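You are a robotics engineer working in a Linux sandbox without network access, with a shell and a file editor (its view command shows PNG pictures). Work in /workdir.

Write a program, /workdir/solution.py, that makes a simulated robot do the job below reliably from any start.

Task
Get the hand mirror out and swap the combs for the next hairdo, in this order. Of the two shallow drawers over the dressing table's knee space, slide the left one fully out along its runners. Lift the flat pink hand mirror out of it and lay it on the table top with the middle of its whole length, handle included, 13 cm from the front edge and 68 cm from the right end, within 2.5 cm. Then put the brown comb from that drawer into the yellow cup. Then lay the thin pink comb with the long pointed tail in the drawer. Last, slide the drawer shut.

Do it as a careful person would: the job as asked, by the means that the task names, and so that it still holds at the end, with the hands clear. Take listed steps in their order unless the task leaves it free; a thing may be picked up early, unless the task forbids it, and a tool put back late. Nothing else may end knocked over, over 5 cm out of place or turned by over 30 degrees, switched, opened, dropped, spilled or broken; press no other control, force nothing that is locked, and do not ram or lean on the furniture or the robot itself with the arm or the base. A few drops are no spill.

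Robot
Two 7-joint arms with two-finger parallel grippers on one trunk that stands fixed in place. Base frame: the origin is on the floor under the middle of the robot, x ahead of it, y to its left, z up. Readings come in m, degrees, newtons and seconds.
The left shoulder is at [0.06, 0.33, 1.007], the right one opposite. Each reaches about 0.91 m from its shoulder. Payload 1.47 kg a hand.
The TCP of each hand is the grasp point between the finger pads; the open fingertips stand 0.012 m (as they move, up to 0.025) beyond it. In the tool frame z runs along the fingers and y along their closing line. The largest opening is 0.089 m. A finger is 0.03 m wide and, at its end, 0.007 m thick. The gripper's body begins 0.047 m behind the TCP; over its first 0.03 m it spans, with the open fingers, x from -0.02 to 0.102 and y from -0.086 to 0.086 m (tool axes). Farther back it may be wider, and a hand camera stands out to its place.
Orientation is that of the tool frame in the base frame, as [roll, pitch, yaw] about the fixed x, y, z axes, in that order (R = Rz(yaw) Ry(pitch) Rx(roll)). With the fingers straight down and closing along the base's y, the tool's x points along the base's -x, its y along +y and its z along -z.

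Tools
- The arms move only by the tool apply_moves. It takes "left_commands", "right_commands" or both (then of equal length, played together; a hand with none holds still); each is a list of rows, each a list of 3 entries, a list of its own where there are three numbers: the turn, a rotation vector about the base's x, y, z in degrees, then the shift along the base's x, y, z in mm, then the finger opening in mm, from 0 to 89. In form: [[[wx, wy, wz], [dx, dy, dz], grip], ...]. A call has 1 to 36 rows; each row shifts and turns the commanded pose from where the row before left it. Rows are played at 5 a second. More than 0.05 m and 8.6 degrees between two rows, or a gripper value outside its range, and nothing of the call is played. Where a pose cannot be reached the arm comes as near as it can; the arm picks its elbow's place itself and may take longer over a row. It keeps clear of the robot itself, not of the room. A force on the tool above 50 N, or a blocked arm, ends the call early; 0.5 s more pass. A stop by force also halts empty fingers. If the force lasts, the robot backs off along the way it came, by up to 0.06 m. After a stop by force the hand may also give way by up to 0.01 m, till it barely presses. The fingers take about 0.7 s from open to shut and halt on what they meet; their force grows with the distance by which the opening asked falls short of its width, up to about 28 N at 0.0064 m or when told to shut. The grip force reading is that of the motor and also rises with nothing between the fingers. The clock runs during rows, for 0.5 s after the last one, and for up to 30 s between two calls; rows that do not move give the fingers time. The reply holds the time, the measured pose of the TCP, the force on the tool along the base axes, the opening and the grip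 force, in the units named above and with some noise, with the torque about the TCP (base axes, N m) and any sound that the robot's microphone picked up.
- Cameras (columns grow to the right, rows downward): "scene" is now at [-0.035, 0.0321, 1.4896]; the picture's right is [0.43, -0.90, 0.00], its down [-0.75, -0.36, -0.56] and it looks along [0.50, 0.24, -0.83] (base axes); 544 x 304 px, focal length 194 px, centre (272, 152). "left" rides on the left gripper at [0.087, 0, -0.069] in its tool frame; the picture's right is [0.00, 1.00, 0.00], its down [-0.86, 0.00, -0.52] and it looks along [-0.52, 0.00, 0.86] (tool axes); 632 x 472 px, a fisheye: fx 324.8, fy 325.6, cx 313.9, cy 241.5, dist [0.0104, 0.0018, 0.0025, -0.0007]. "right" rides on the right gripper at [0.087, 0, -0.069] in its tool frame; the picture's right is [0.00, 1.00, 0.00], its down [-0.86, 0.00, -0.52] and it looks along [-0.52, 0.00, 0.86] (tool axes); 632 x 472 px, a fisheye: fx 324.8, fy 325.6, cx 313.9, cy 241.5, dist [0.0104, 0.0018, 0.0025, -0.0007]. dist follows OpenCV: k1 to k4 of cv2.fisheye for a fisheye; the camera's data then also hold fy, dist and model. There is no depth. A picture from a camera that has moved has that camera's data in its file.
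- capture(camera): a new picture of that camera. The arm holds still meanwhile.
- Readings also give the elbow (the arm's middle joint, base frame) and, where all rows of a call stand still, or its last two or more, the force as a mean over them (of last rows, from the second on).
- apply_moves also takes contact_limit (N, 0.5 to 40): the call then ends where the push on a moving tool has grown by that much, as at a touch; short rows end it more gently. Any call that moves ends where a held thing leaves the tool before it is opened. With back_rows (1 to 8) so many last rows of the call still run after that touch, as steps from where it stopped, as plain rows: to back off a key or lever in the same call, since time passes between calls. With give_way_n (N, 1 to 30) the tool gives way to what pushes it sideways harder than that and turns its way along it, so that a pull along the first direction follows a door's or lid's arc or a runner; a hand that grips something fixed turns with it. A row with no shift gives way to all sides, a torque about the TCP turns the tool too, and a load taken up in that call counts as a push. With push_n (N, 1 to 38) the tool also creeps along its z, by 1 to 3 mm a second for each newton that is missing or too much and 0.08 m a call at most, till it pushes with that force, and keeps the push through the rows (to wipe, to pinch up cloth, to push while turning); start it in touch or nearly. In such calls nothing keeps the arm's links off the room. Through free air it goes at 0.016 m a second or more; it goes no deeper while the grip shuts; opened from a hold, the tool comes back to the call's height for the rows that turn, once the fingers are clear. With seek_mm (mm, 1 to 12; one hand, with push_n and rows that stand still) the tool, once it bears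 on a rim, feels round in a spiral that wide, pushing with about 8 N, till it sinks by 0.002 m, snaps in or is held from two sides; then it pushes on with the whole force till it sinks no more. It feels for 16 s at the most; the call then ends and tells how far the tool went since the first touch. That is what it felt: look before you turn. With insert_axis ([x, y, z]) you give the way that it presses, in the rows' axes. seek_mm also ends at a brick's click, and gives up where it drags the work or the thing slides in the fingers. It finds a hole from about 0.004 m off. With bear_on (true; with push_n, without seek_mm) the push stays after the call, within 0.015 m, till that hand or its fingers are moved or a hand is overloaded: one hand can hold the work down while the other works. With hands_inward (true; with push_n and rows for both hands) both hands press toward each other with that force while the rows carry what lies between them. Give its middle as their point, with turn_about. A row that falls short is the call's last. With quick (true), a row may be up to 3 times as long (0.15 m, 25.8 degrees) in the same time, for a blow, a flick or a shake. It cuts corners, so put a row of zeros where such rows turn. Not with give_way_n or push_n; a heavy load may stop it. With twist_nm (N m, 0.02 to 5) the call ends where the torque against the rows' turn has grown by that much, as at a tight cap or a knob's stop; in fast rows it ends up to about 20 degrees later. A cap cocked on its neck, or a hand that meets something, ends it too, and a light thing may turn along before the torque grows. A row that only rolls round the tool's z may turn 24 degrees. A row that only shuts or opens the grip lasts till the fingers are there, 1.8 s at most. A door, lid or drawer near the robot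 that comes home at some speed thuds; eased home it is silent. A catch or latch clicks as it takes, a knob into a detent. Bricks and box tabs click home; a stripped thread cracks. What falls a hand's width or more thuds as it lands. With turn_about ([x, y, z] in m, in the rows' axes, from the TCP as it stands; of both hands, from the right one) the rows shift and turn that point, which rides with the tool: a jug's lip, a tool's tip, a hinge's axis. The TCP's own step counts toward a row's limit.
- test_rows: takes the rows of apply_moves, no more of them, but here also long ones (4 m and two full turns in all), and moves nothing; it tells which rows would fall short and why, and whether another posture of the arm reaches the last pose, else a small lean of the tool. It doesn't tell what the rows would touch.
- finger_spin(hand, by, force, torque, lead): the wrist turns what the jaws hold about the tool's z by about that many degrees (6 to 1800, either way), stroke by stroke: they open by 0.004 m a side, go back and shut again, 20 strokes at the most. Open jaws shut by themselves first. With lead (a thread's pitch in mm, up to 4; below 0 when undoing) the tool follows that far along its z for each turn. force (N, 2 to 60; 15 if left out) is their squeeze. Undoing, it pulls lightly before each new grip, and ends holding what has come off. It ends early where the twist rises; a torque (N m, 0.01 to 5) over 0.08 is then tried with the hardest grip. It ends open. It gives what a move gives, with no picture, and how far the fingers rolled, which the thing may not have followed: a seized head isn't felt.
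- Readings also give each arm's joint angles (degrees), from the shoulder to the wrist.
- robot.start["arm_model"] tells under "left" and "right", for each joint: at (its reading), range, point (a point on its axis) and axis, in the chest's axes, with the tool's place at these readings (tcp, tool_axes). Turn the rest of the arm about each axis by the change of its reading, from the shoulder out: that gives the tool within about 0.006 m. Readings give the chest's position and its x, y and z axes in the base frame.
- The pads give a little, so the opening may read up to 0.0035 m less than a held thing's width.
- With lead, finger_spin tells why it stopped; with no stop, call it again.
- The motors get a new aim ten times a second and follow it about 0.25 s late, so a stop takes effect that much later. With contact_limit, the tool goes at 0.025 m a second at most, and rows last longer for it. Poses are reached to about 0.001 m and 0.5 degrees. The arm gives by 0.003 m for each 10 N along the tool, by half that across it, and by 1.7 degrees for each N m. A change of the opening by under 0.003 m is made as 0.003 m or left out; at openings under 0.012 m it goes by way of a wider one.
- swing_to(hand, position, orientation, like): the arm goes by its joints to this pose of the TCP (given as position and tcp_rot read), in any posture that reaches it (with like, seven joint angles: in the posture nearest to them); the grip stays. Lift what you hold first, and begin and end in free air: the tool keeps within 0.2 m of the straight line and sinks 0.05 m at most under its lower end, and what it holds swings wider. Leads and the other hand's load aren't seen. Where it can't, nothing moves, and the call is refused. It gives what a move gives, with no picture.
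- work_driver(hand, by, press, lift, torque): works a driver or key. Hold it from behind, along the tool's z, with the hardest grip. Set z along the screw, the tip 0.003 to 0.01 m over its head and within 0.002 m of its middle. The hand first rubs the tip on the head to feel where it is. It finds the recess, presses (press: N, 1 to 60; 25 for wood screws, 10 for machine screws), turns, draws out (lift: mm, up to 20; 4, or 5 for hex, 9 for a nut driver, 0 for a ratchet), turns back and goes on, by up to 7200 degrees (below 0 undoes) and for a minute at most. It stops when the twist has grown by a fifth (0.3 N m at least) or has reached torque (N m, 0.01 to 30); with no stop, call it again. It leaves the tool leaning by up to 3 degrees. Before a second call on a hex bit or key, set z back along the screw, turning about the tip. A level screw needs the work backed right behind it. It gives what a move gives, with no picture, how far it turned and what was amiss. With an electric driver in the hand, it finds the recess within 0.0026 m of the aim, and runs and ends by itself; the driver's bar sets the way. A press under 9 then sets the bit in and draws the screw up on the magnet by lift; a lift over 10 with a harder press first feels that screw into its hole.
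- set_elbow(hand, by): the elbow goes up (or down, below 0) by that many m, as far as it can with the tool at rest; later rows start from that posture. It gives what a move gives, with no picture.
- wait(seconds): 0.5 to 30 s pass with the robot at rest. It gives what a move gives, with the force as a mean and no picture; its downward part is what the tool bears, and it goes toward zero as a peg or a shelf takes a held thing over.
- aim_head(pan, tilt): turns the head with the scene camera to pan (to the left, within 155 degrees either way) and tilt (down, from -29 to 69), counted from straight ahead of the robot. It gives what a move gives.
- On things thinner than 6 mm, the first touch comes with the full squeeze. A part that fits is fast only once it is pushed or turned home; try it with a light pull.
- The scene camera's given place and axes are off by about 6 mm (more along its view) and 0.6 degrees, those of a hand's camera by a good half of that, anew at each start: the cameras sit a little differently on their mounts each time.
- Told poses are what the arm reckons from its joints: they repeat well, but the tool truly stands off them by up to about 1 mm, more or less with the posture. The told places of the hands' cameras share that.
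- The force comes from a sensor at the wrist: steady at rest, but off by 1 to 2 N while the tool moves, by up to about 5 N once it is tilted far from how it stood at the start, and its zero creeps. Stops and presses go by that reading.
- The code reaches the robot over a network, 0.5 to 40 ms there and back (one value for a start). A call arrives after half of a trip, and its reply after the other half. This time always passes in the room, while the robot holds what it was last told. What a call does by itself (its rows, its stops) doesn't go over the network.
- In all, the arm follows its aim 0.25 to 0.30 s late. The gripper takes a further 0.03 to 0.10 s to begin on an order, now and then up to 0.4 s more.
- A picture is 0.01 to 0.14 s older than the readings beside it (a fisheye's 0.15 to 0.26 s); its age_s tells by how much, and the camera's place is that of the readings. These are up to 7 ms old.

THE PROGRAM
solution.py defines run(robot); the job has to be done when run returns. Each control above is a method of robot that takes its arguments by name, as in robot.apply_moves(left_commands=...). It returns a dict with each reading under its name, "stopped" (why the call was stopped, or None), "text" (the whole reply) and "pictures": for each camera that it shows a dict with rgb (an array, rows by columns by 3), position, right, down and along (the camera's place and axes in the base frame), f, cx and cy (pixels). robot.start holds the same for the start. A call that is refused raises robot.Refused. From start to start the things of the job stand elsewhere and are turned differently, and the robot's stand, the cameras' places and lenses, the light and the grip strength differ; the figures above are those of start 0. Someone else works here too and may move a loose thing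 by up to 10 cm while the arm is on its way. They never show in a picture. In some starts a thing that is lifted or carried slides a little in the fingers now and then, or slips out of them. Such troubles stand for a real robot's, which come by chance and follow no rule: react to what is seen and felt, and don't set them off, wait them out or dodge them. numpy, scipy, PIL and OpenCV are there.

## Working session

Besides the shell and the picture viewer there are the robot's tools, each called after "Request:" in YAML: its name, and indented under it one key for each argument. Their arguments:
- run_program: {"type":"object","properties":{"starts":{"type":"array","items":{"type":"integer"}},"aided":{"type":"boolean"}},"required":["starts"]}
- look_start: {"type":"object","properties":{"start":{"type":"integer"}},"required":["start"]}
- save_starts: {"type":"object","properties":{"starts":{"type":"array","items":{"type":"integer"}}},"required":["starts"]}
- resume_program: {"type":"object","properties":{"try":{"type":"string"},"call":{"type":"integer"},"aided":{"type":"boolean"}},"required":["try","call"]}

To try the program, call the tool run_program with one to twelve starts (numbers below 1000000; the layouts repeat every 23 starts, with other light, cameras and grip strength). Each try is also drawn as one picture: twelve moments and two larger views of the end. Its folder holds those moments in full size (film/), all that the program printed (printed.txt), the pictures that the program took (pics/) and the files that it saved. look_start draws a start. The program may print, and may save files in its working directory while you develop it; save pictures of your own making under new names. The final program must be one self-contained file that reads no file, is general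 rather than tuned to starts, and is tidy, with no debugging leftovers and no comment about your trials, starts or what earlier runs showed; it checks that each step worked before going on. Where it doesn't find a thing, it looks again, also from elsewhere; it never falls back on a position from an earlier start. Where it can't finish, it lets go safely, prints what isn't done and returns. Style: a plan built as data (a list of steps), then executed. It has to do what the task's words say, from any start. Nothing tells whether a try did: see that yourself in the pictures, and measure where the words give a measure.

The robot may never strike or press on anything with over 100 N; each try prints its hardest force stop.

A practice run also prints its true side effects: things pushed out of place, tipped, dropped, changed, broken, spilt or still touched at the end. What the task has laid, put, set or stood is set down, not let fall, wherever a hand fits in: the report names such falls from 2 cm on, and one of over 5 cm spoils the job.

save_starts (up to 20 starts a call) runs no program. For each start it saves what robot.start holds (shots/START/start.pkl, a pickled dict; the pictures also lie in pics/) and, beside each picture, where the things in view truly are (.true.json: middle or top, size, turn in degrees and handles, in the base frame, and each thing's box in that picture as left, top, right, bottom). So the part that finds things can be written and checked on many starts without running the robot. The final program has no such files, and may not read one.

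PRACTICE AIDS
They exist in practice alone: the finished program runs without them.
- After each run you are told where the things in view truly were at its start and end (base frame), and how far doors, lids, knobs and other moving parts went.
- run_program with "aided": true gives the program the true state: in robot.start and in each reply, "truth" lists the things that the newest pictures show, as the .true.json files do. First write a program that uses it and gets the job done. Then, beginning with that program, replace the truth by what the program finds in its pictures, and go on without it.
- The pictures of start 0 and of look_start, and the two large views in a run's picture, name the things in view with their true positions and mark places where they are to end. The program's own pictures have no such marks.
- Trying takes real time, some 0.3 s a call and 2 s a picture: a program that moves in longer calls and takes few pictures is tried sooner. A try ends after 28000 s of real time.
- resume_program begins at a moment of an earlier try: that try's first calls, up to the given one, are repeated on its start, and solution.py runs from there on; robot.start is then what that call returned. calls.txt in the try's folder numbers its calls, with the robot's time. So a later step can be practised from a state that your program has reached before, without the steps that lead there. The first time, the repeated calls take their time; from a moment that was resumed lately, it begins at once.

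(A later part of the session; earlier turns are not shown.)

Request:
run_program:
  starts: [1001,1002,1003,1004,1005,1006,1007,1008,1009,1010,1011,1012]

```text
start 1001: the program ran to its end; ended at 326 s after 188 calls; force stops 0; side effects: none; picture: runs/043_start1001/film.png
truly, at the start (base frame, m): left shallow drawer middle [0.814, 0.082, 0.665], slid to 0.0 (shut 0.0, open 0.32); dressing table front strip top [0.78, -0.3, 0.76], turned -90.0 degrees; plastic cup middle [0.702, 0.061, 0.81], turned -106.0 degrees; pink tail comb middle [0.824, 0.147, 0.762], turned 78.0 degrees; grey tablet middle [0.505, 0.425, 0.856], turned -40.0 degrees; grey tablet stand middle [0.502, 0.421, 0.813], turned -40.0 degrees; tray release button middle [0.447, 0.322, 0.74], slid to -0.0 (shut 0.0, open 0.006); high chair tray middle [0.449, 0.478, 0.741], slid to 0.0 (shut 0.0, open 0.07)
truly, at the end (base frame, m): left shallow drawer middle [0.814, 0.082, 0.665], slid to 0.0 (shut 0.0, open 0.32); hand mirror middle [0.782, -0.2, 0.766], turned -30.0 degrees; dressing table front strip top [0.78, -0.3, 0.76], turned -90.0 degrees; comb middle [0.717, 0.072, 0.846], turned -145.0 degrees; plastic cup middle [0.701, 0.061, 0.81], turned -105.0 degrees; pink tail comb middle [0.802, 0.081, 0.652], turned 30.0 degrees; grey tablet middle [0.505, 0.425, 0.856], turned -40.0 degrees; grey tablet stand middle [0.502, 0.421, 0.813], turned -40.0 degrees; white teddy bear middle [0.821, 0.535, 0.816]; pink silk peony middle [0.91, 0.63, 0.937], turned -63.0 degrees; high chair tray middle [0.449, 0.478, 0.741], slid to 0.0 (shut 0.0, open 0.07); cream heart pot middle [0.935, 0.608, 0.914], turned -90.0 degrees; tray release button middle [0.447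, 0.322, 0.74], slid to -0.0 (shut 0.0, open 0.006); right little drawer middle [0.926, 0.535, 0.806], slid to 0.0 (shut 0.0, open 0.052); purple wide-tooth comb middle [0.936, -0.309, 0.762], turned -87.0 degrees; middle little drawer middle [0.926, 0.621, 0.806], slid to 0.0 (shut 0.0, open 0.052)
truly, parts that move: left shallow drawer slides from 0 (shut) to 320 (open) mm: 0 at the start, 0 to 320 on the way, 0 at the end; tray release button slides from 0 (shut) to 6 (open) mm: -0 at the start, -0 to -0 on the way, -0 at the end; high chair tray slides from 0 (shut) to 70 (open) mm: 0 at the start, 0 to 0 on the way, 0 at the end; right little drawer slides from 0 (shut) to 52 (open) mm: 0 at the start, 0 to 0 on the way, 0 at the end; tablet power button slides from 0 (shut) to 1 (open) mm: -0 at the start, -0 to -0 on the way, -0 at the end; middle little drawer slides from 0 (shut) to 52 (open) mm: 0 at the start, 0 to 0 on the way, 0 at the end; right shallow drawer slides from 0 (shut) to 320 (open) mm: 0 at the start, 0 to 0 on the way, 0 at the end; clip box lid turns from 0 (shut) to 105 (open) degrees: -0 at the start, -0 to -0 on the way, -0 at the end
The job is done.

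start 1002: the program ran to its end; ended at 273 s after 162 calls; force stops 0; side effects: none; picture: runs/043_start1002/film.png
truly, at the start (base frame, m): left shallow drawer middle [0.764, 0.082, 0.665], slid to 0.0 (shut 0.0, open 0.32); dressing table front strip top [0.73, -0.3, 0.76], turned -90.0 degrees; plastic cup middle [0.722, -0.003, 0.81], turned -122.0 degrees; pink tail comb middle [0.697, 0.121, 0.762], turned -32.0 degrees; tablet power button middle [0.51, 0.423, 0.951], slid to -0.0 (shut 0.0, open 0.001); grey tablet middle [0.455, 0.425, 0.856], turned -40.0 degrees; tray release button middle [0.397, 0.322, 0.74], slid to -0.0 (shut 0.0, open 0.006); grey tablet stand middle [0.452, 0.421, 0.813], turned -40.0 degrees
truly, at the end (base frame, m): left shallow drawer middle [0.764, 0.082, 0.665], slid to 0.0 (shut 0.0, open 0.32); hand mirror middle [0.725, -0.204, 0.766], turned -61.0 degrees; dressing table front strip top [0.73, -0.3, 0.76], turned -90.0 degrees; comb middle [0.739, 0.006, 0.846], turned -152.0 degrees; plastic cup middle [0.722, -0.003, 0.81], turned -122.0 degrees; pink tail comb middle [0.773, 0.079, 0.652], turned -62.0 degrees; grey tablet middle [0.455, 0.425, 0.856], turned -40.0 degrees; grey tablet stand middle [0.452, 0.421, 0.813], turned -40.0 degrees; white teddy bear middle [0.771, 0.535, 0.816]; pink silk peony middle [0.86, 0.63, 0.937], turned -63.0 degrees; high chair tray middle [0.399, 0.478, 0.741], slid to 0.0 (shut 0.0, open 0.07); cream heart pot middle [0.885, 0.608, 0.914], turned -90.0 degrees; tray release button middle [0.397, 0.322, 0.74], slid to -0.0 (shut 0.0, open 0.006); right little drawer middle [0.876, 0.535, 0.806], slid to 0.0 (shut 0.0, open 0.052); middle little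 drawer middle [0.876, 0.621, 0.806], slid to 0.0 (shut 0.0, open 0.052); purple wide-tooth comb middle [0.886, -0.309, 0.762], turned -87.0 degrees
truly, parts that move: left shallow drawer slides from 0 (shut) to 320 (open) mm: 0 at the start, 0 to 320 on the way, 0 at the end; tablet power button slides from 0 (shut) to 1 (open) mm: -0 at the start, -0 to -0 on the way, -0 at the end; tray release button slides from 0 (shut) to 6 (open) mm: -0 at the start, -0 to -0 on the way, -0 at the end; high chair tray slides from 0 (shut) to 70 (open) mm: 0 at the start, 0 to 0 on the way, 0 at the end; right little drawer slides from 0 (shut) to 52 (open) mm: 0 at the start, 0 to 0 on the way, 0 at the end; middle little drawer slides from 0 (shut) to 52 (open) mm: 0 at the start, 0 to 0 on the way, 0 at the end; right shallow drawer slides from 0 (shut) to 320 (open) mm: 0 at the start, 0 to 0 on the way, 0 at the end
The job is done.

start 1003: the program ran to its end; ended at 304 s after 172 calls; force stops 0; side effects: none; picture: runs/043_start1003/film.png
truly, at the start (base frame, m): left shallow drawer middle [0.814, 0.082, 0.665], slid to 0.0 (shut 0.0, open 0.32); dressing table front strip top [0.78, -0.3, 0.76], turned -90.0 degrees; plastic cup middle [0.703, 0.055, 0.81], turned -93.0 degrees; pink tail comb middle [0.752, 0.214, 0.762], turned -31.0 degrees; tablet power button middle [0.56, 0.423, 0.951], slid to -0.0 (shut 0.0, open 0.001); grey tablet middle [0.505, 0.425, 0.856], turned -40.0 degrees
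truly, at the end (base frame, m): left shallow drawer middle [0.814, 0.082, 0.665], slid to 0.0 (shut 0.0, open 0.32); hand mirror middle [0.781, -0.199, 0.766], turned -31.0 degrees; dressing table front strip top [0.78, -0.3, 0.76], turned -90.0 degrees; comb middle [0.719, 0.065, 0.846], turned -148.0 degrees; plastic cup middle [0.703, 0.055, 0.81], turned -93.0 degrees; pink tail comb middle [0.824, 0.079, 0.652], turned -60.0 degrees; grey tablet middle [0.505, 0.425, 0.856], turned -40.0 degrees; grey tablet stand middle [0.502, 0.421, 0.813], turned -40.0 degrees; white teddy bear middle [0.821, 0.535, 0.816]; pink silk peony middle [0.91, 0.63, 0.937], turned -63.0 degrees; high chair tray middle [0.449, 0.478, 0.741], slid to 0.0 (shut 0.0, open 0.07); cream heart pot middle [0.935, 0.608, 0.914], turned -90.0 degrees; tray release button middle [0.447, 0.322, 0.74], slid to -0.0 (shut 0.0, open 0.006); right little drawer middle [0.926, 0.535, 0.806], slid to 0.0 (shut 0.0, open 0.052); purple wide-tooth comb middle [0.936, -0.309, 0.762], turned -87.0 degrees; middle little drawer middle [0.926, 0.621, 0.806], slid to 0.0 (shut 0.0, open 0.052)
truly, parts that move: left shallow drawer slides from 0 (shut) to 320 (open) mm: 0 at the start, 0 to 320 on the way, 0 at the end; tablet power button slides from 0 (shut) to 1 (open) mm: -0 at the start, -0 to -0 on the way, -0 at the end; high chair tray slides from 0 (shut) to 70 (open) mm: 0 at the start, 0 to 0 on the way, 0 at the end; tray release button slides from 0 (shut) to 6 (open) mm: -0 at the start, -0 to -0 on the way, -0 at the end; right little drawer slides from 0 (shut) to 52 (open) mm: 0 at the start, 0 to 0 on the way, 0 at the end; middle little drawer slides from 0 (shut) to 52 (open) mm: 0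 at the start, 0 to 0 on the way, 0 at the end; right shallow drawer slides from 0 (shut) to 320 (open) mm: 0 at the start, 0 to 0 on the way, 0 at the end; clip box lid turns from 0 (shut) to 105 (open) degrees: -0 at the start, -0 to -0 on the way, -0 at the end
The job is done.

start 1004: the program ran to its end; ended at 306 s after 172 calls; force stops 0; side effects: none; picture: runs/043_start1004/film.png
truly, at the start (base frame, m): left shallow drawer middle [0.814, 0.082, 0.665], slid to 0.0 (shut 0.0, open 0.32); dressing table front strip top [0.78, -0.3, 0.76], turned -90.0 degrees; plastic cup middle [0.692, -0.021, 0.81], turned -132.0 degrees; pink tail comb middle [0.779, 0.237, 0.762], turned 140.0 degrees; tablet power button middle [0.559, 0.423, 0.951], slid to -0.0 (shut 0.0, open 0.001); grey tablet middle [0.505, 0.425, 0.856], turned -39.0 degrees; tray release button middle [0.447, 0.322, 0.74], slid to -0.0 (shut 0.0, open 0.006); grey tablet stand middle [0.502, 0.421, 0.813], turned -39.0 degrees; high chair tray middle [0.449, 0.478, 0.741], slid to 0.0 (shut 0.0, open 0.07)
truly, at the end (base frame, m): left shallow drawer middle [0.814, 0.082, 0.665], slid to 0.0 (shut 0.0, open 0.32); hand mirror middle [0.778, -0.202, 0.766], turned -30.0 degrees; dressing table front strip top [0.78, -0.3, 0.76], turned -90.0 degrees; comb middle [0.708, -0.012, 0.846], turned -152.0 degrees; plastic cup middle [0.692, -0.021, 0.81], turned -132.0 degrees; pink tail comb middle [0.844, 0.084, 0.652], turned 90.0 degrees; grey tablet middle [0.505, 0.425, 0.856], turned -39.0 degrees; grey tablet stand middle [0.502, 0.421, 0.813], turned -39.0 degrees; white teddy bear middle [0.821, 0.535, 0.816]; pink silk peony middle [0.91, 0.63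, 0.937], turned -63.0 degrees; high chair tray middle [0.449, 0.478, 0.741], slid to 0.0 (shut 0.0, open 0.07); cream heart pot middle [0.935, 0.608, 0.914], turned -90.0 degrees; tray release button middle [0.447, 0.322, 0.74], slid to -0.0 (shut 0.0, open 0.006); right little drawer middle [0.926, 0.535, 0.806], slid to 0.0 (shut 0.0, open 0.052); middle little drawer middle [0.925, 0.621, 0.806], slid to 0.0 (shut 0.0, open 0.052); purple wide-tooth comb middle [0.936, -0.309, 0.762], turned -87.0 degrees
truly, parts that move: left shallow drawer slides from 0 (shut) to 320 (open) mm: 0 at the start, 0 to 320 on the way, 0 at the end; tablet power button slides from 0 (shut) to 1 (open) mm: -0 at the start, -0 to -0 on the way, -0 at the end; tray release button slides from 0 (shut) to 6 (open) mm: -0 at the start, -0 to -0 on the way, -0 at the end; high chair tray slides from 0 (shut) to 70 (open) mm: 0 at the start, 0 to 0 on the way, 0 at the end; right little drawer slides from 0 (shut) to 52 (open) mm: 0 at the start, 0 to 0 on the way, 0 at the end; middle little drawer slides from 0 (shut) to 52 (open) mm: 0 at the start, 0 to 0 on the way, 0 at the end; right shallow drawer slides from 0 (shut) to 320 (open) mm: 0 at the start, 0 to 0 on the way, 0 at the end; clip box lid turns from 0 (shut) to 105 (open) degrees: -0 at the start, -0 to -0 on the way, -0 at the end
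The job is done.

start 1005: the program ran to its end; ended at 304 s after 171 calls; force stops 0; side effects: none; picture: runs/043_start1005/film.png
truly, at the start (base frame, m): left shallow drawer middle [0.764, 0.082, 0.665], slid to 0.0 (shut 0.0, open 0.32); dressing table front strip top [0.73, -0.3, 0.76], turned -90.0 degrees; plastic cup middle [0.652, -0.017, 0.81], turned -29.0 degrees; pink tail comb middle [0.707, 0.141, 0.762], turned -49.0 degrees; tablet power button middle [0.51, 0.423, 0.951], slid to -0.0 (shut 0.0, open 0.001); grey tablet middle [0.455, 0.425, 0.856], turned -40.0 degrees; grey tablet stand middle [0.452, 0.421, 0.813], turned -40.0 degrees; tray release button middle [0.397, 0.322, 0.74], slid to -0.0 (shut 0.0, open 0.006)
truly, at the end (base frame, m): left shallow drawer middle [0.764, 0.082, 0.665], slid to 0.0 (shut 0.0, open 0.32); hand mirror middle [0.731, -0.199, 0.766], turned -60.0 degrees; dressing table front strip top [0.73, -0.3, 0.76], turned -90.0 degrees; comb middle [0.667, -0.006, 0.846], turned -144.0 degrees; plastic cup middle [0.652, -0.017, 0.81], turned -29.0 degrees; pink tail comb middle [0.775, 0.079, 0.652], turned -60.0 degrees; grey tablet middle [0.455, 0.425, 0.856], turned -40.0 degrees; grey tablet stand middle [0.452, 0.421, 0.813], turned -40.0 degrees; white teddy bear middle [0.771, 0.535, 0.816]; pink silk peony middle [0.86, 0.63, 0.937], turned -63.0 degrees; high chair tray middle [0.399, 0.478, 0.741], slid to 0.0 (shut 0.0, open 0.07); tray release button middle [0.397, 0.322, 0.74], slid to -0.0 (shut 0.0, open 0.006); cream heart pot middle [0.885, 0.608, 0.914], turned -90.0 degrees; right little drawer middle [0.876, 0.535, 0.806], slid to 0.0 (shut 0.0, open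 0.052); purple wide-tooth comb middle [0.886, -0.309, 0.762], turned -87.0 degrees; middle little drawer middle [0.876, 0.621, 0.806], slid to 0.0 (shut 0.0, open 0.052)
truly, parts that move: left shallow drawer slides from 0 (shut) to 320 (open) mm: 0 at the start, 0 to 320 on the way, 0 at the end; tablet power button slides from 0 (shut) to 1 (open) mm: -0 at the start, -0 to -0 on the way, -0 at the end; tray release button slides from 0 (shut) to 6 (open) mm: -0 at the start, -0 to -0 on the way, -0 at the end; high chair tray slides from 0 (shut) to 70 (open) mm: 0 at the start, 0 to 0 on the way, 0 at the end; right little drawer slides from 0 (shut) to 52 (open) mm: 0 at the start, 0 to 0 on the way, 0 at the end; middle little drawer slides from 0 (shut) to 52 (open) mm: 0 at the start, 0 to 0 on the way, 0 at the end; right shallow drawer slides from 0 (shut) to 320 (open) mm: 0 at the start, 0 to 0 on the way, 0 at the end; pink claw clip jaw turns from 0 (shut) to 58 (open) degrees: -0 at the start, -0 to -0 on the way, -0 at the end
The job is done.

start 1006: the program ran to its end; ended at 329 s after 194 calls; force stops 0; side effects: none; picture: runs/043_start1006/film.png
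truly, at the start (base frame, m): left shallow drawer middle [0.764, 0.132, 0.665], slid to 0.0 (shut 0.0, open 0.32); dressing table front strip top [0.73, -0.25, 0.76], turned -90.0 degrees; plastic cup middle [0.793, 0.185, 0.81], turned 98.0 degrees; pink tail comb middle [0.657, 0.239, 0.762], turned -63.0 degrees; tablet power button middle [0.51, 0.473, 0.951], slid to -0.0 (shut 0.0, open 0.001); grey tablet middle [0.455, 0.475, 0.856], turned -40.0 degrees
truly, at the end (base frame, m): left shallow drawer middle [0.764, 0.132, 0.665], slid to 0.0 (shut 0.0, open 0.32); hand mirror middle [0.73, -0.151, 0.766], turned -60.0 degrees; dressing table front strip top [0.73, -0.25, 0.76], turned -90.0 degrees; comb middle [0.811, 0.182, 0.846], turned -10.0 degrees; plastic cup middle [0.793, 0.185, 0.81], turned 98.0 degrees; pink tail comb middle [0.773, 0.131, 0.652], turned -60.0 degrees; grey tablet middle [0.455, 0.475, 0.856], turned -40.0 degrees; grey tablet stand middle [0.452, 0.471, 0.813], turned -40.0 degrees; white teddy bear middle [0.771, 0.585, 0.816]; pink silk peony middle [0.86, 0.68, 0.937], turned -63.0 degrees; high chair tray middle [0.399, 0.528, 0.741], slid to 0.0 (shut 0.0, open 0.07); cream heart pot middle [0.885, 0.658, 0.914], turned -90.0 degrees; tray release button middle [0.397, 0.372, 0.74], slid to -0.0 (shut 0.0, open 0.006); right little drawer middle [0.876, 0.585, 0.806], slid to 0.0 (shut 0.0, open 0.052); purple wide-tooth comb middle [0.886, -0.259, 0.762], turned -87.0 degrees; middle little drawer middle [0.876, 0.671, 0.806], slid to 0.0 (shut 0.0, open 0.052)
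truly, parts that move: left shallow drawer slides from 0 (shut) to 320 (open) mm: 0 at the start, 0 to 320 on the way, 0 at the end; tablet power button slides from 0 (shut) to 1 (open) mm: -0 at the start, -0 to -0 on the way, -0 at the end; high chair tray slides from 0 (shut) to 70 (open) mm: 0 at the start, 0 to 0 on the way, 0 at the end; tray release button slides from 0 (shut) to 6 (open) mm: -0 at the start, -0 to -0 on the way, -0 at the end; right little drawer slides from 0 (shut) to 52 (open) mm: 0 at the start, 0 to 0 on the way, 0 at the end; middle little drawer slides from 0 (shut) to 52 (open) mm: 0 at the start, 0 to 0 on the way, 0 at the end; right shallow drawer slides from 0 (shut) to 320 (open) mm: 0 at the start, 0 to 0 on the way, 0 at the end; spray trigger turns from 0 (shut) to 18 (open) degrees: -0 at the start, -0 to -0 on the way, -0 at the end
Trying to lay the tail comb in the drawer: the fingers did not come down on both sides of the tail comb.
The job is done.

start 1007: the program ran to its end; ended at 365 s after 209 calls; force stops 0; side effects: none; picture: runs/043_start1007/film.png
truly, at the start (base frame, m): left shallow drawer middle [0.814, 0.082, 0.665], slid to 0.0 (shut 0.0, open 0.32); dressing table front strip top [0.78, -0.3, 0.76], turned -90.0 degrees; plastic cup middle [0.782, 0.122, 0.81], turned 112.0 degrees; pink tail comb middle [0.848, 0.18, 0.762], turned 90.0 degrees; tablet power button middle [0.56, 0.423, 0.951], slid to -0.0 (shut 0.0, open 0.001); grey tablet middle [0.505, 0.425, 0.856], turned -40.0 degrees; tray release button middle [0.447, 0.322, 0.74], slid to -0.0 (shut 0.0, open 0.006); grey tablet stand middle [0.502, 0.421, 0.813], turned -40.0 degrees
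truly, at the end (base frame, m): left shallow drawer middle [0.814, 0.082, 0.665], slid to 0.0 (shut 0.0, open 0.32); hand mirror middle [0.782, -0.198, 0.766], turned -30.0 degrees; dressing table front strip top [0.78, -0.3, 0.76], turned -90.0 degrees; comb middle [0.797, 0.132, 0.846], turned -146.0 degrees; plastic cup middle [0.782, 0.122, 0.81], turned 112.0 degrees; pink tail comb middle [0.844, 0.084, 0.652], turned 91.0 degrees; grey tablet middle [0.505, 0.425, 0.856], turned -40.0 degrees; grey tablet stand middle [0.502, 0.421, 0.813], turned -40.0 degrees; white teddy bear middle [0.821, 0.535, 0.816]; pink silk peony middle [0.91, 0.63, 0.937], turned -63.0 degrees; high chair tray middle [0.449, 0.478, 0.741], slid to 0.0 (shut 0.0, open 0.07); tray release button middle [0.447, 0.322, 0.74], slid to -0.0 (shut 0.0, open 0.006); cream heart pot middle [0.935, 0.608, 0.914], turned -90.0 degrees; right little drawer middle [0.926, 0.535, 0.806], slid to 0.0 (shut 0.0, open 0.052); purple wide-tooth comb middle [0.936, -0.309, 0.762], turned -87.0 degrees; middle little drawer middle [0.926, 0.621, 0.806], slid to 0.0 (shut 0.0, open 0.052)
truly, parts that move: left shallow drawer slides from 0 (shut) to 320 (open) mm: 0 at the start, 0 to 320 on the way, 0 at the end; tablet power button slides from 0 (shut) to 1 (open) mm: -0 at the start, -0 to -0 on the way, -0 at the end; tray release button slides from 0 (shut) to 6 (open) mm: -0 at the start, -0 to -0 on the way, -0 at the end; high chair tray slides from 0 (shut) to 70 (open) mm: 0 at the start, 0 to 0 on the way, 0 at the end; right little drawer slides from 0 (shut) to 52 (open) mm: 0 at the start, 0 to 0 on the way, 0 at the end; middle little drawer slides from 0 (shut) to 52 (open) mm: 0 at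 the start, 0 to 0 on the way, 0 at the end; right shallow drawer slides from 0 (shut) to 320 (open) mm: 0 at the start, 0 to 0 on the way, 0 at the end; spray trigger turns from 0 (shut) to 18 (open) degrees: -0 at the start, -0 to -0 on the way, -0 at the end
The job is done.

start 1008: the program ran to its end; ended at 349 s after 201 calls; force stops 0; side effects: none; picture: runs/043_start1008/film.png
truly, at the start (base frame, m): left shallow drawer middle [0.764, 0.132, 0.665], slid to 0.0 (shut 0.0, open 0.32); dressing table front strip top [0.73, -0.25, 0.76], turned -90.0 degrees; plastic cup middle [0.753, 0.165, 0.81], turned -89.0 degrees; pink tail comb middle [0.647, 0.197, 0.762], turned -95.0 degrees; tablet power button middle [0.51, 0.473, 0.951], slid to -0.0 (shut 0.0, open 0.001); grey tablet middle [0.455, 0.475, 0.856], turned -40.0 degrees
truly, at the end (base frame, m): left shallow drawer middle [0.764, 0.132, 0.665], slid to 0.0 (shut 0.0, open 0.32); hand mirror middle [0.729, -0.147, 0.766], turned -60.0 degrees; dressing table front strip top [0.73, -0.25, 0.76], turned -90.0 degrees; comb middle [0.767, 0.176, 0.846], turned -142.0 degrees; plastic cup middle [0.753, 0.165, 0.81], turned -89.0 degrees; pink tail comb middle [0.774, 0.13, 0.652], turned -61.0 degrees; grey tablet middle [0.455, 0.475, 0.856], turned -40.0 degrees; grey tablet stand middle [0.452, 0.471, 0.813], turned -40.0 degrees; white teddy bear middle [0.771, 0.585, 0.816]; pink silk peony middle [0.86, 0.68, 0.937], turned -63.0 degrees; high chair tray middle [0.399, 0.528, 0.741], slid to 0.0 (shut 0.0, open 0.07); cream heart pot middle [0.885, 0.658, 0.914], turned -90.0 degrees; tray release button middle [0.397, 0.372, 0.74], slid to -0.0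 (shut 0.0, open 0.006); right little drawer middle [0.876, 0.585, 0.806], slid to 0.0 (shut 0.0, open 0.052); purple wide-tooth comb middle [0.886, -0.259, 0.762], turned -87.0 degrees; middle little drawer middle [0.876, 0.671, 0.806], slid to 0.0 (shut 0.0, open 0.052)
truly, parts that move: left shallow drawer slides from 0 (shut) to 320 (open) mm: 0 at the start, 0 to 320 on the way, 0 at the end; tablet power button slides from 0 (shut) to 1 (open) mm: -0 at the start, -0 to -0 on the way, -0 at the end; high chair tray slides from 0 (shut) to 70 (open) mm: 0 at the start, 0 to 0 on the way, 0 at the end; tray release button slides from 0 (shut) to 6 (open) mm: -0 at the start, -0 to -0 on the way, -0 at the end; right little drawer slides from 0 (shut) to 52 (open) mm: 0 at the start, 0 to 0 on the way, 0 at the end; middle little drawer slides from 0 (shut) to 52 (open) mm: 0 at the start, 0 to 0 on the way, 0 at the end; right shallow drawer slides from 0 (shut) to 320 (open) mm: 0 at the start, 0 to 0 on the way, 0 at the end; spray trigger turns from 0 (shut) to 18 (open) degrees: -0 at the start, -0 to -0 on the way, -0 at the end
Trying to lay the hand mirror on the table top: stopped in row 8 (right hand): the held thing left the tool; the commanded pose is now the measured one.
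The job is done.

start 1009: the program ran to its end; ended at 307 s after 173 calls; force stops 0; side effects: none; picture: runs/043_start1009/film.png
truly, at the start (base frame, m): left shallow drawer middle [0.764, 0.032, 0.665], slid to 0.0 (shut 0.0, open 0.32); dressing table front strip top [0.73, -0.35, 0.76], turned -90.0 degrees; plastic cup middle [0.727, -0.051, 0.81], turned 41.0 degrees; pink tail comb middle [0.718, 0.116, 0.762], turned 118.0 degrees; grey tablet middle [0.455, 0.375, 0.856], turned -40.0 degrees; grey tablet stand middle [0.452, 0.371, 0.813], turned -40.0 degrees; tray release button middle [0.397, 0.272, 0.74], slid to -0.0 (shut 0.0, open 0.006)
truly, at the end (base frame, m): left shallow drawer middle [0.764, 0.032, 0.665], slid to 0.0 (shut 0.0, open 0.32); hand mirror middle [0.732, -0.248, 0.766], turned -60.0 degrees; dressing table front strip top [0.73, -0.35, 0.76], turned -90.0 degrees; comb middle [0.744, -0.043, 0.846], turned 25.0 degrees; plastic cup middle [0.727, -0.051, 0.81], turned 41.0 degrees; pink tail comb middle [0.795, 0.036, 0.652], turned 91.0 degrees; grey tablet middle [0.455, 0.375, 0.856], turned -40.0 degrees; grey tablet stand middle [0.452, 0.371, 0.813], turned -40.0 degrees; white teddy bear middle [0.771, 0.485, 0.816]; pink silk peony middle [0.86, 0.58, 0.937], turned -63.0 degrees; high chair tray middle [0.399, 0.428, 0.741], slid to 0.0 (shut 0.0, open 0.07); cream heart pot middle [0.885, 0.558, 0.914], turned -90.0 degrees; tray release button middle [0.397, 0.272, 0.74], slid to -0.0 (shut 0.0, open 0.006); right little drawer middle [0.876, 0.485, 0.806], slid to 0.0 (shut 0.0, open 0.052); purple wide-tooth comb middle [0.886, -0.359, 0.762], turned -87.0 degrees; middle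 little drawer middle [0.876, 0.571, 0.806], slid to 0.0 (shut 0.0, open 0.052)
truly, parts that move: left shallow drawer slides from 0 (shut) to 320 (open) mm: 0 at the start, 0 to 320 on the way, 0 at the end; tray release button slides from 0 (shut) to 6 (open) mm: -0 at the start, -0 to -0 on the way, -0 at the end; high chair tray slides from 0 (shut) to 70 (open) mm: 0 at the start, 0 to 0 on the way, 0 at the end; right little drawer slides from 0 (shut) to 52 (open) mm: 0 at the start, 0 to 0 on the way, 0 at the end; tablet power button slides from 0 (shut) to 1 (open) mm: -0 at the start, -0 to -0 on the way, -0 at the end; middle little drawer slides from 0 (shut) to 52 (open) mm: 0 at the start, 0 to 0 on the way, 0 at the end; right shallow drawer slides from 0 (shut) to 320 (open) mm: 0 at the start, 0 to 0 on the way, 0 at the end; pink claw clip jaw turns from 0 (shut) to 58 (open) degrees: -0 at the start, -0 to -0 on the way, -0 at the end
The job is done.

start 1010: the program ran to its end; ended at 299 s after 177 calls; force stops 0; side effects: none; picture: runs/043_start1010/film.png
truly, at the start (base frame, m): left shallow drawer middle [0.764, 0.082, 0.665], slid to 0.0 (shut 0.0, open 0.32); dressing table front strip top [0.73, -0.3, 0.76], turned -90.0 degrees; plastic cup middle [0.695, 0.125, 0.81], turned -67.0 degrees; pink tail comb middle [0.696, 0.222, 0.762], turned 17.0 degrees; tablet power button middle [0.51, 0.423, 0.951], slid to -0.0 (shut 0.0, open 0.001); grey tablet middle [0.455, 0.425, 0.856], turned -40.0 degrees; tray release button middle [0.397, 0.322, 0.74], slid to -0.0 (shut 0.0, open 0.006); grey tablet stand middle [0.452, 0.421, 0.813], turned -40.0 degrees
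truly, at the end (base frame, m): left shallow drawer middle [0.764, 0.082, 0.665], slid to 0.0 (shut 0.0, open 0.32); hand mirror middle [0.73, -0.2, 0.766], turned -59.0 degrees; dressing table front strip top [0.73, -0.3, 0.76], turned -90.0 degrees; comb middle [0.71, 0.135, 0.846], turned -146.0 degrees; plastic cup middle [0.695, 0.125, 0.81], turned -66.0 degrees; pink tail comb middle [0.795, 0.083, 0.652], turned 91.0 degrees; grey tablet middle [0.455, 0.425, 0.856], turned -40.0 degrees; grey tablet stand middle [0.452, 0.421, 0.813], turned -40.0 degrees; white teddy bear middle [0.771, 0.535, 0.816]; pink silk peony middle [0.86, 0.63, 0.937], turned -63.0 degrees; high chair tray middle [0.399, 0.478, 0.741], slid to 0.0 (shut 0.0, open 0.07); cream heart pot middle [0.885, 0.608, 0.914], turned -90.0 degrees; tray release button middle [0.397, 0.322, 0.74], slid to -0.0 (shut 0.0, open 0.006); right little drawer middle [0.876, 0.535, 0.806], slid to 0.0 (shut 0.0, open 0.052); purple wide-tooth comb middle [0.886, -0.309, 0.762], turned -87.0 degrees; middle little drawer middle [0.876, 0.621, 0.806], slid to 0.0 (shut 0.0, open 0.052)
truly, parts that move: left shallow drawer slides from 0 (shut) to 320 (open) mm: 0 at the start, 0 to 320 on the way, 0 at the end; tablet power button slides from 0 (shut) to 1 (open) mm: -0 at the start, -0 to -0 on the way, -0 at the end; tray release button slides from 0 (shut) to 6 (open) mm: -0 at the start, -0 to -0 on the way, -0 at the end; high chair tray slides from 0 (shut) to 70 (open) mm: 0 at the start, 0 to 0 on the way, 0 at the end; right little drawer slides from 0 (shut) to 52 (open) mm: 0 at the start, 0 to 0 on the way, 0 at the end; middle little drawer slides from 0 (shut) to 52 (open) mm: 0 at the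 start, 0 to 0 on the way, 0 at the end; right shallow drawer slides from 0 (shut) to 320 (open) mm: 0 at the start, 0 to 0 on the way, 0 at the end; spray trigger turns from 0 (shut) to 18 (open) degrees: -0 at the start, -0 to -0 on the way, -0 at the end
The job is done.

start 1011: the program ran to its end; ended at 298 s after 172 calls; force stops 0; side effects: none; picture: runs/043_start1011/film.png
truly, at the start (base frame, m): left shallow drawer middle [0.764, 0.082, 0.665], slid to 0.0 (shut 0.0, open 0.32); dressing table front strip top [0.73, -0.3, 0.76], turned -90.0 degrees; plastic cup middle [0.684, 0.041, 0.81], turned 5.0 degrees; pink tail comb middle [0.708, 0.256, 0.762], turned -92.0 degrees; tablet power button middle [0.51, 0.423, 0.951], slid to -0.0 (shut 0.0, open 0.001); grey tablet middle [0.455, 0.425, 0.856], turned -40.0 degrees
truly, at the end (base frame, m): left shallow drawer middle [0.764, 0.082, 0.665], slid to 0.0 (shut 0.0, open 0.32); hand mirror middle [0.732, -0.198, 0.766], turned -60.0 degrees; dressing table front strip top [0.73, -0.3, 0.76], turned -90.0 degrees; comb middle [0.699, 0.051, 0.846], turned -145.0 degrees; plastic cup middle [0.684, 0.041, 0.81], turned 4.0 degrees; pink tail comb middle [0.795, 0.08, 0.652], turned -89.0 degrees; grey tablet middle [0.455, 0.425, 0.856], turned -40.0 degrees; grey tablet stand middle [0.452, 0.421, 0.813], turned -40.0 degrees; white teddy bear middle [0.771, 0.535, 0.816]; pink silk peony middle [0.86, 0.63, 0.937], turned -63.0 degrees; high chair tray middle [0.399, 0.478, 0.741], slid to 0.0 (shut 0.0, open 0.07); tray release button middle [0.397, 0.322, 0.74], slid to -0.0 (shut 0.0, open 0.006); cream heart pot middle [0.885, 0.608, 0.914], turned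 -90.0 degrees; right little drawer middle [0.876, 0.535, 0.806], slid to 0.0 (shut 0.0, open 0.052); purple wide-tooth comb middle [0.886, -0.309, 0.762], turned -87.0 degrees; middle little drawer middle [0.876, 0.621, 0.806], slid to 0.0 (shut 0.0, open 0.052)
truly, parts that move: left shallow drawer slides from 0 (shut) to 320 (open) mm: 0 at the start, 0 to 320 on the way, 0 at the end; tablet power button slides from 0 (shut) to 1 (open) mm: -0 at the start, -0 to -0 on the way, -0 at the end; high chair tray slides from 0 (shut) to 70 (open) mm: 0 at the start, 0 to 0 on the way, 0 at the end; tray release button slides from 0 (shut) to 6 (open) mm: -0 at the start, -0 to -0 on the way, -0 at the end; right little drawer slides from 0 (shut) to 52 (open) mm: 0 at the start, 0 to 0 on the way, 0 at the end; middle little drawer slides from 0 (shut) to 52 (open) mm: 0 at the start, 0 to 0 on the way, 0 at the end; right shallow drawer slides from 0 (shut) to 320 (open) mm: 0 at the start, 0 to 0 on the way, 0 at the end; clip box lid turns from 0 (shut) to 105 (open) degrees: -0 at the start, -0 to -0 on the way, -0 at the end
The job is done.

start 1012: the program ran to its end; ended at 388 s after 215 calls; force stops 0; side effects: none; picture: runs/043_start1012/film.png
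truly, at the start (base frame, m): left shallow drawer middle [0.764, 0.182, 0.665], slid to 0.0 (shut 0.0, open 0.32); dressing table front strip top [0.73, -0.2, 0.76], turned -90.0 degrees; plastic cup middle [0.643, 0.124, 0.81], turned 57.0 degrees; pink tail comb middle [0.758, 0.15, 0.762], turned 72.0 degrees; tablet power button middle [0.51, 0.523, 0.951], slid to -0.0 (shut 0.0, open 0.001); grey tablet middle [0.455, 0.525, 0.856], turned -40.0 degrees; tray release button middle [0.397, 0.422, 0.74], slid to -0.0 (shut 0.0, open 0.006); grey tablet stand middle [0.452, 0.521, 0.813], turned -40.0 degrees
truly, at the end (base frame, m): left shallow drawer middle [0.764, 0.182, 0.665], slid to 0.0 (shut 0.0, open 0.32); hand mirror middle [0.729, -0.099, 0.766], turned -60.0 degrees; dressing table front strip top [0.73, -0.2, 0.76], turned -90.0 degrees; comb middle [0.657, 0.137, 0.846], turned -137.0 degrees; plastic cup middle [0.643, 0.124, 0.81], turned 57.0 degrees; pink tail comb middle [0.752, 0.181, 0.652], turned 30.0 degrees; grey tablet middle [0.455, 0.525, 0.856], turned -40.0 degrees; grey tablet stand middle [0.452, 0.521, 0.813], turned -40.0 degrees; white teddy bear middle [0.771, 0.635, 0.816]; pink silk peony middle [0.86, 0.73, 0.937], turned -63.0 degrees; high chair tray middle [0.399, 0.578, 0.741], slid to 0.0 (shut 0.0, open 0.07); cream heart pot middle [0.885, 0.708, 0.914], turned -90.0 degrees; tray release button middle [0.397, 0.422, 0.74], slid to -0.0 (shut 0.0, open 0.006); right little drawer middle [0.876, 0.635, 0.806], slid to 0.0 (shut 0.0, open 0.052); purple wide-tooth comb middle [0.886, -0.209, 0.762], turned -87.0 degrees; middle little drawer middle [0.876, 0.721, 0.806], slid to 0.0 (shut 0.0, open 0.052)
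truly, parts that move: left shallow drawer slides from 0 (shut) to 320 (open) mm: 0 at the start, 0 to 320 on the way, 0 at the end; tablet power button slides from 0 (shut) to 1 (open) mm: -0 at the start, -0 to -0 on the way, -0 at the end; tray release button slides from 0 (shut) to 6 (open) mm: -0 at the start, -0 to -0 on the way, -0 at the end; high chair tray slides from 0 (shut) to 70 (open) mm: 0 at the start, 0 to 0 on the way, 0 at the end; right little drawer slides from 0 (shut) to 52 (open) mm: 0 at the start, 0 to 0 on the way, 0 at the end; middle little drawer slides from 0 (shut) to 52 (open) mm: 0 at the start, 0 to 0 on the way, 0 at the end; right shallow drawer slides from 0 (shut) to 320 (open) mm: 0 at the start, 0 to 0 on the way, 0 at the end; spray trigger turns from 0 (shut) to 18 (open) degrees: -0 at the start, -0 to -0 on the way, -0 at the end
The job is done.
```

```bash
cd /workdir && cp solution.py dev/final_043.py; sed -n '118,150p' runs/043_start1006/calls.txt | cut -c1-150; ls runs/043_start1006/pics/*.png | xargs -n1 basename | tr '\n' ' '
```

```text
118 210.8 s wait
119 210.8 s capture
120 213.2 s apply_moves
121 214.9 s swing_to
122 218.0 s apply_moves
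123 219.1 s wait
124 219.1 s capture
125 220.1 s wait
126 220.2 s capture
127 222.4 s apply_moves
128 224.1 s apply_moves
129 225.5 s apply_moves
130 226.5 s wait
131 227.9 s apply_moves
132 230.6 s apply_moves
133 232.7 s swing_to
134 234.6 s apply_moves
135 235.6 s wait
136 235.6 s capture
137 237.5 s wait
138 237.5 s capture
139 239.5 s apply_moves
140 241.8 s swing_to
141 244.7 s apply_moves
142 245.7 s wait
143 245.8 s capture
144 246.8 s wait
145 246.8 s capture
146 249.1 s apply_moves
147 250.9 s apply_moves
148 252.6 s apply_moves
149 253.3 s apply_moves
150 254.5 s apply_moves
000_left.png 000_right.png 000_scene.png 005_left.png 046_right.png 052_left.png 055_right.png 067_right.png 079_right.png 082_left.png 085_left.png 091_right.png 097_left.png 099_right.png 113_right.png 116_left.png 126_left.png 128_right.png 133_left.png 141_left.png 143_left.png 145_left.png 151_right.png 153_left.png 164_left.png 166_left.png 172_right.png 174_left.png 184_left.png 197_right.png 201_right.png 203_right.png 
```

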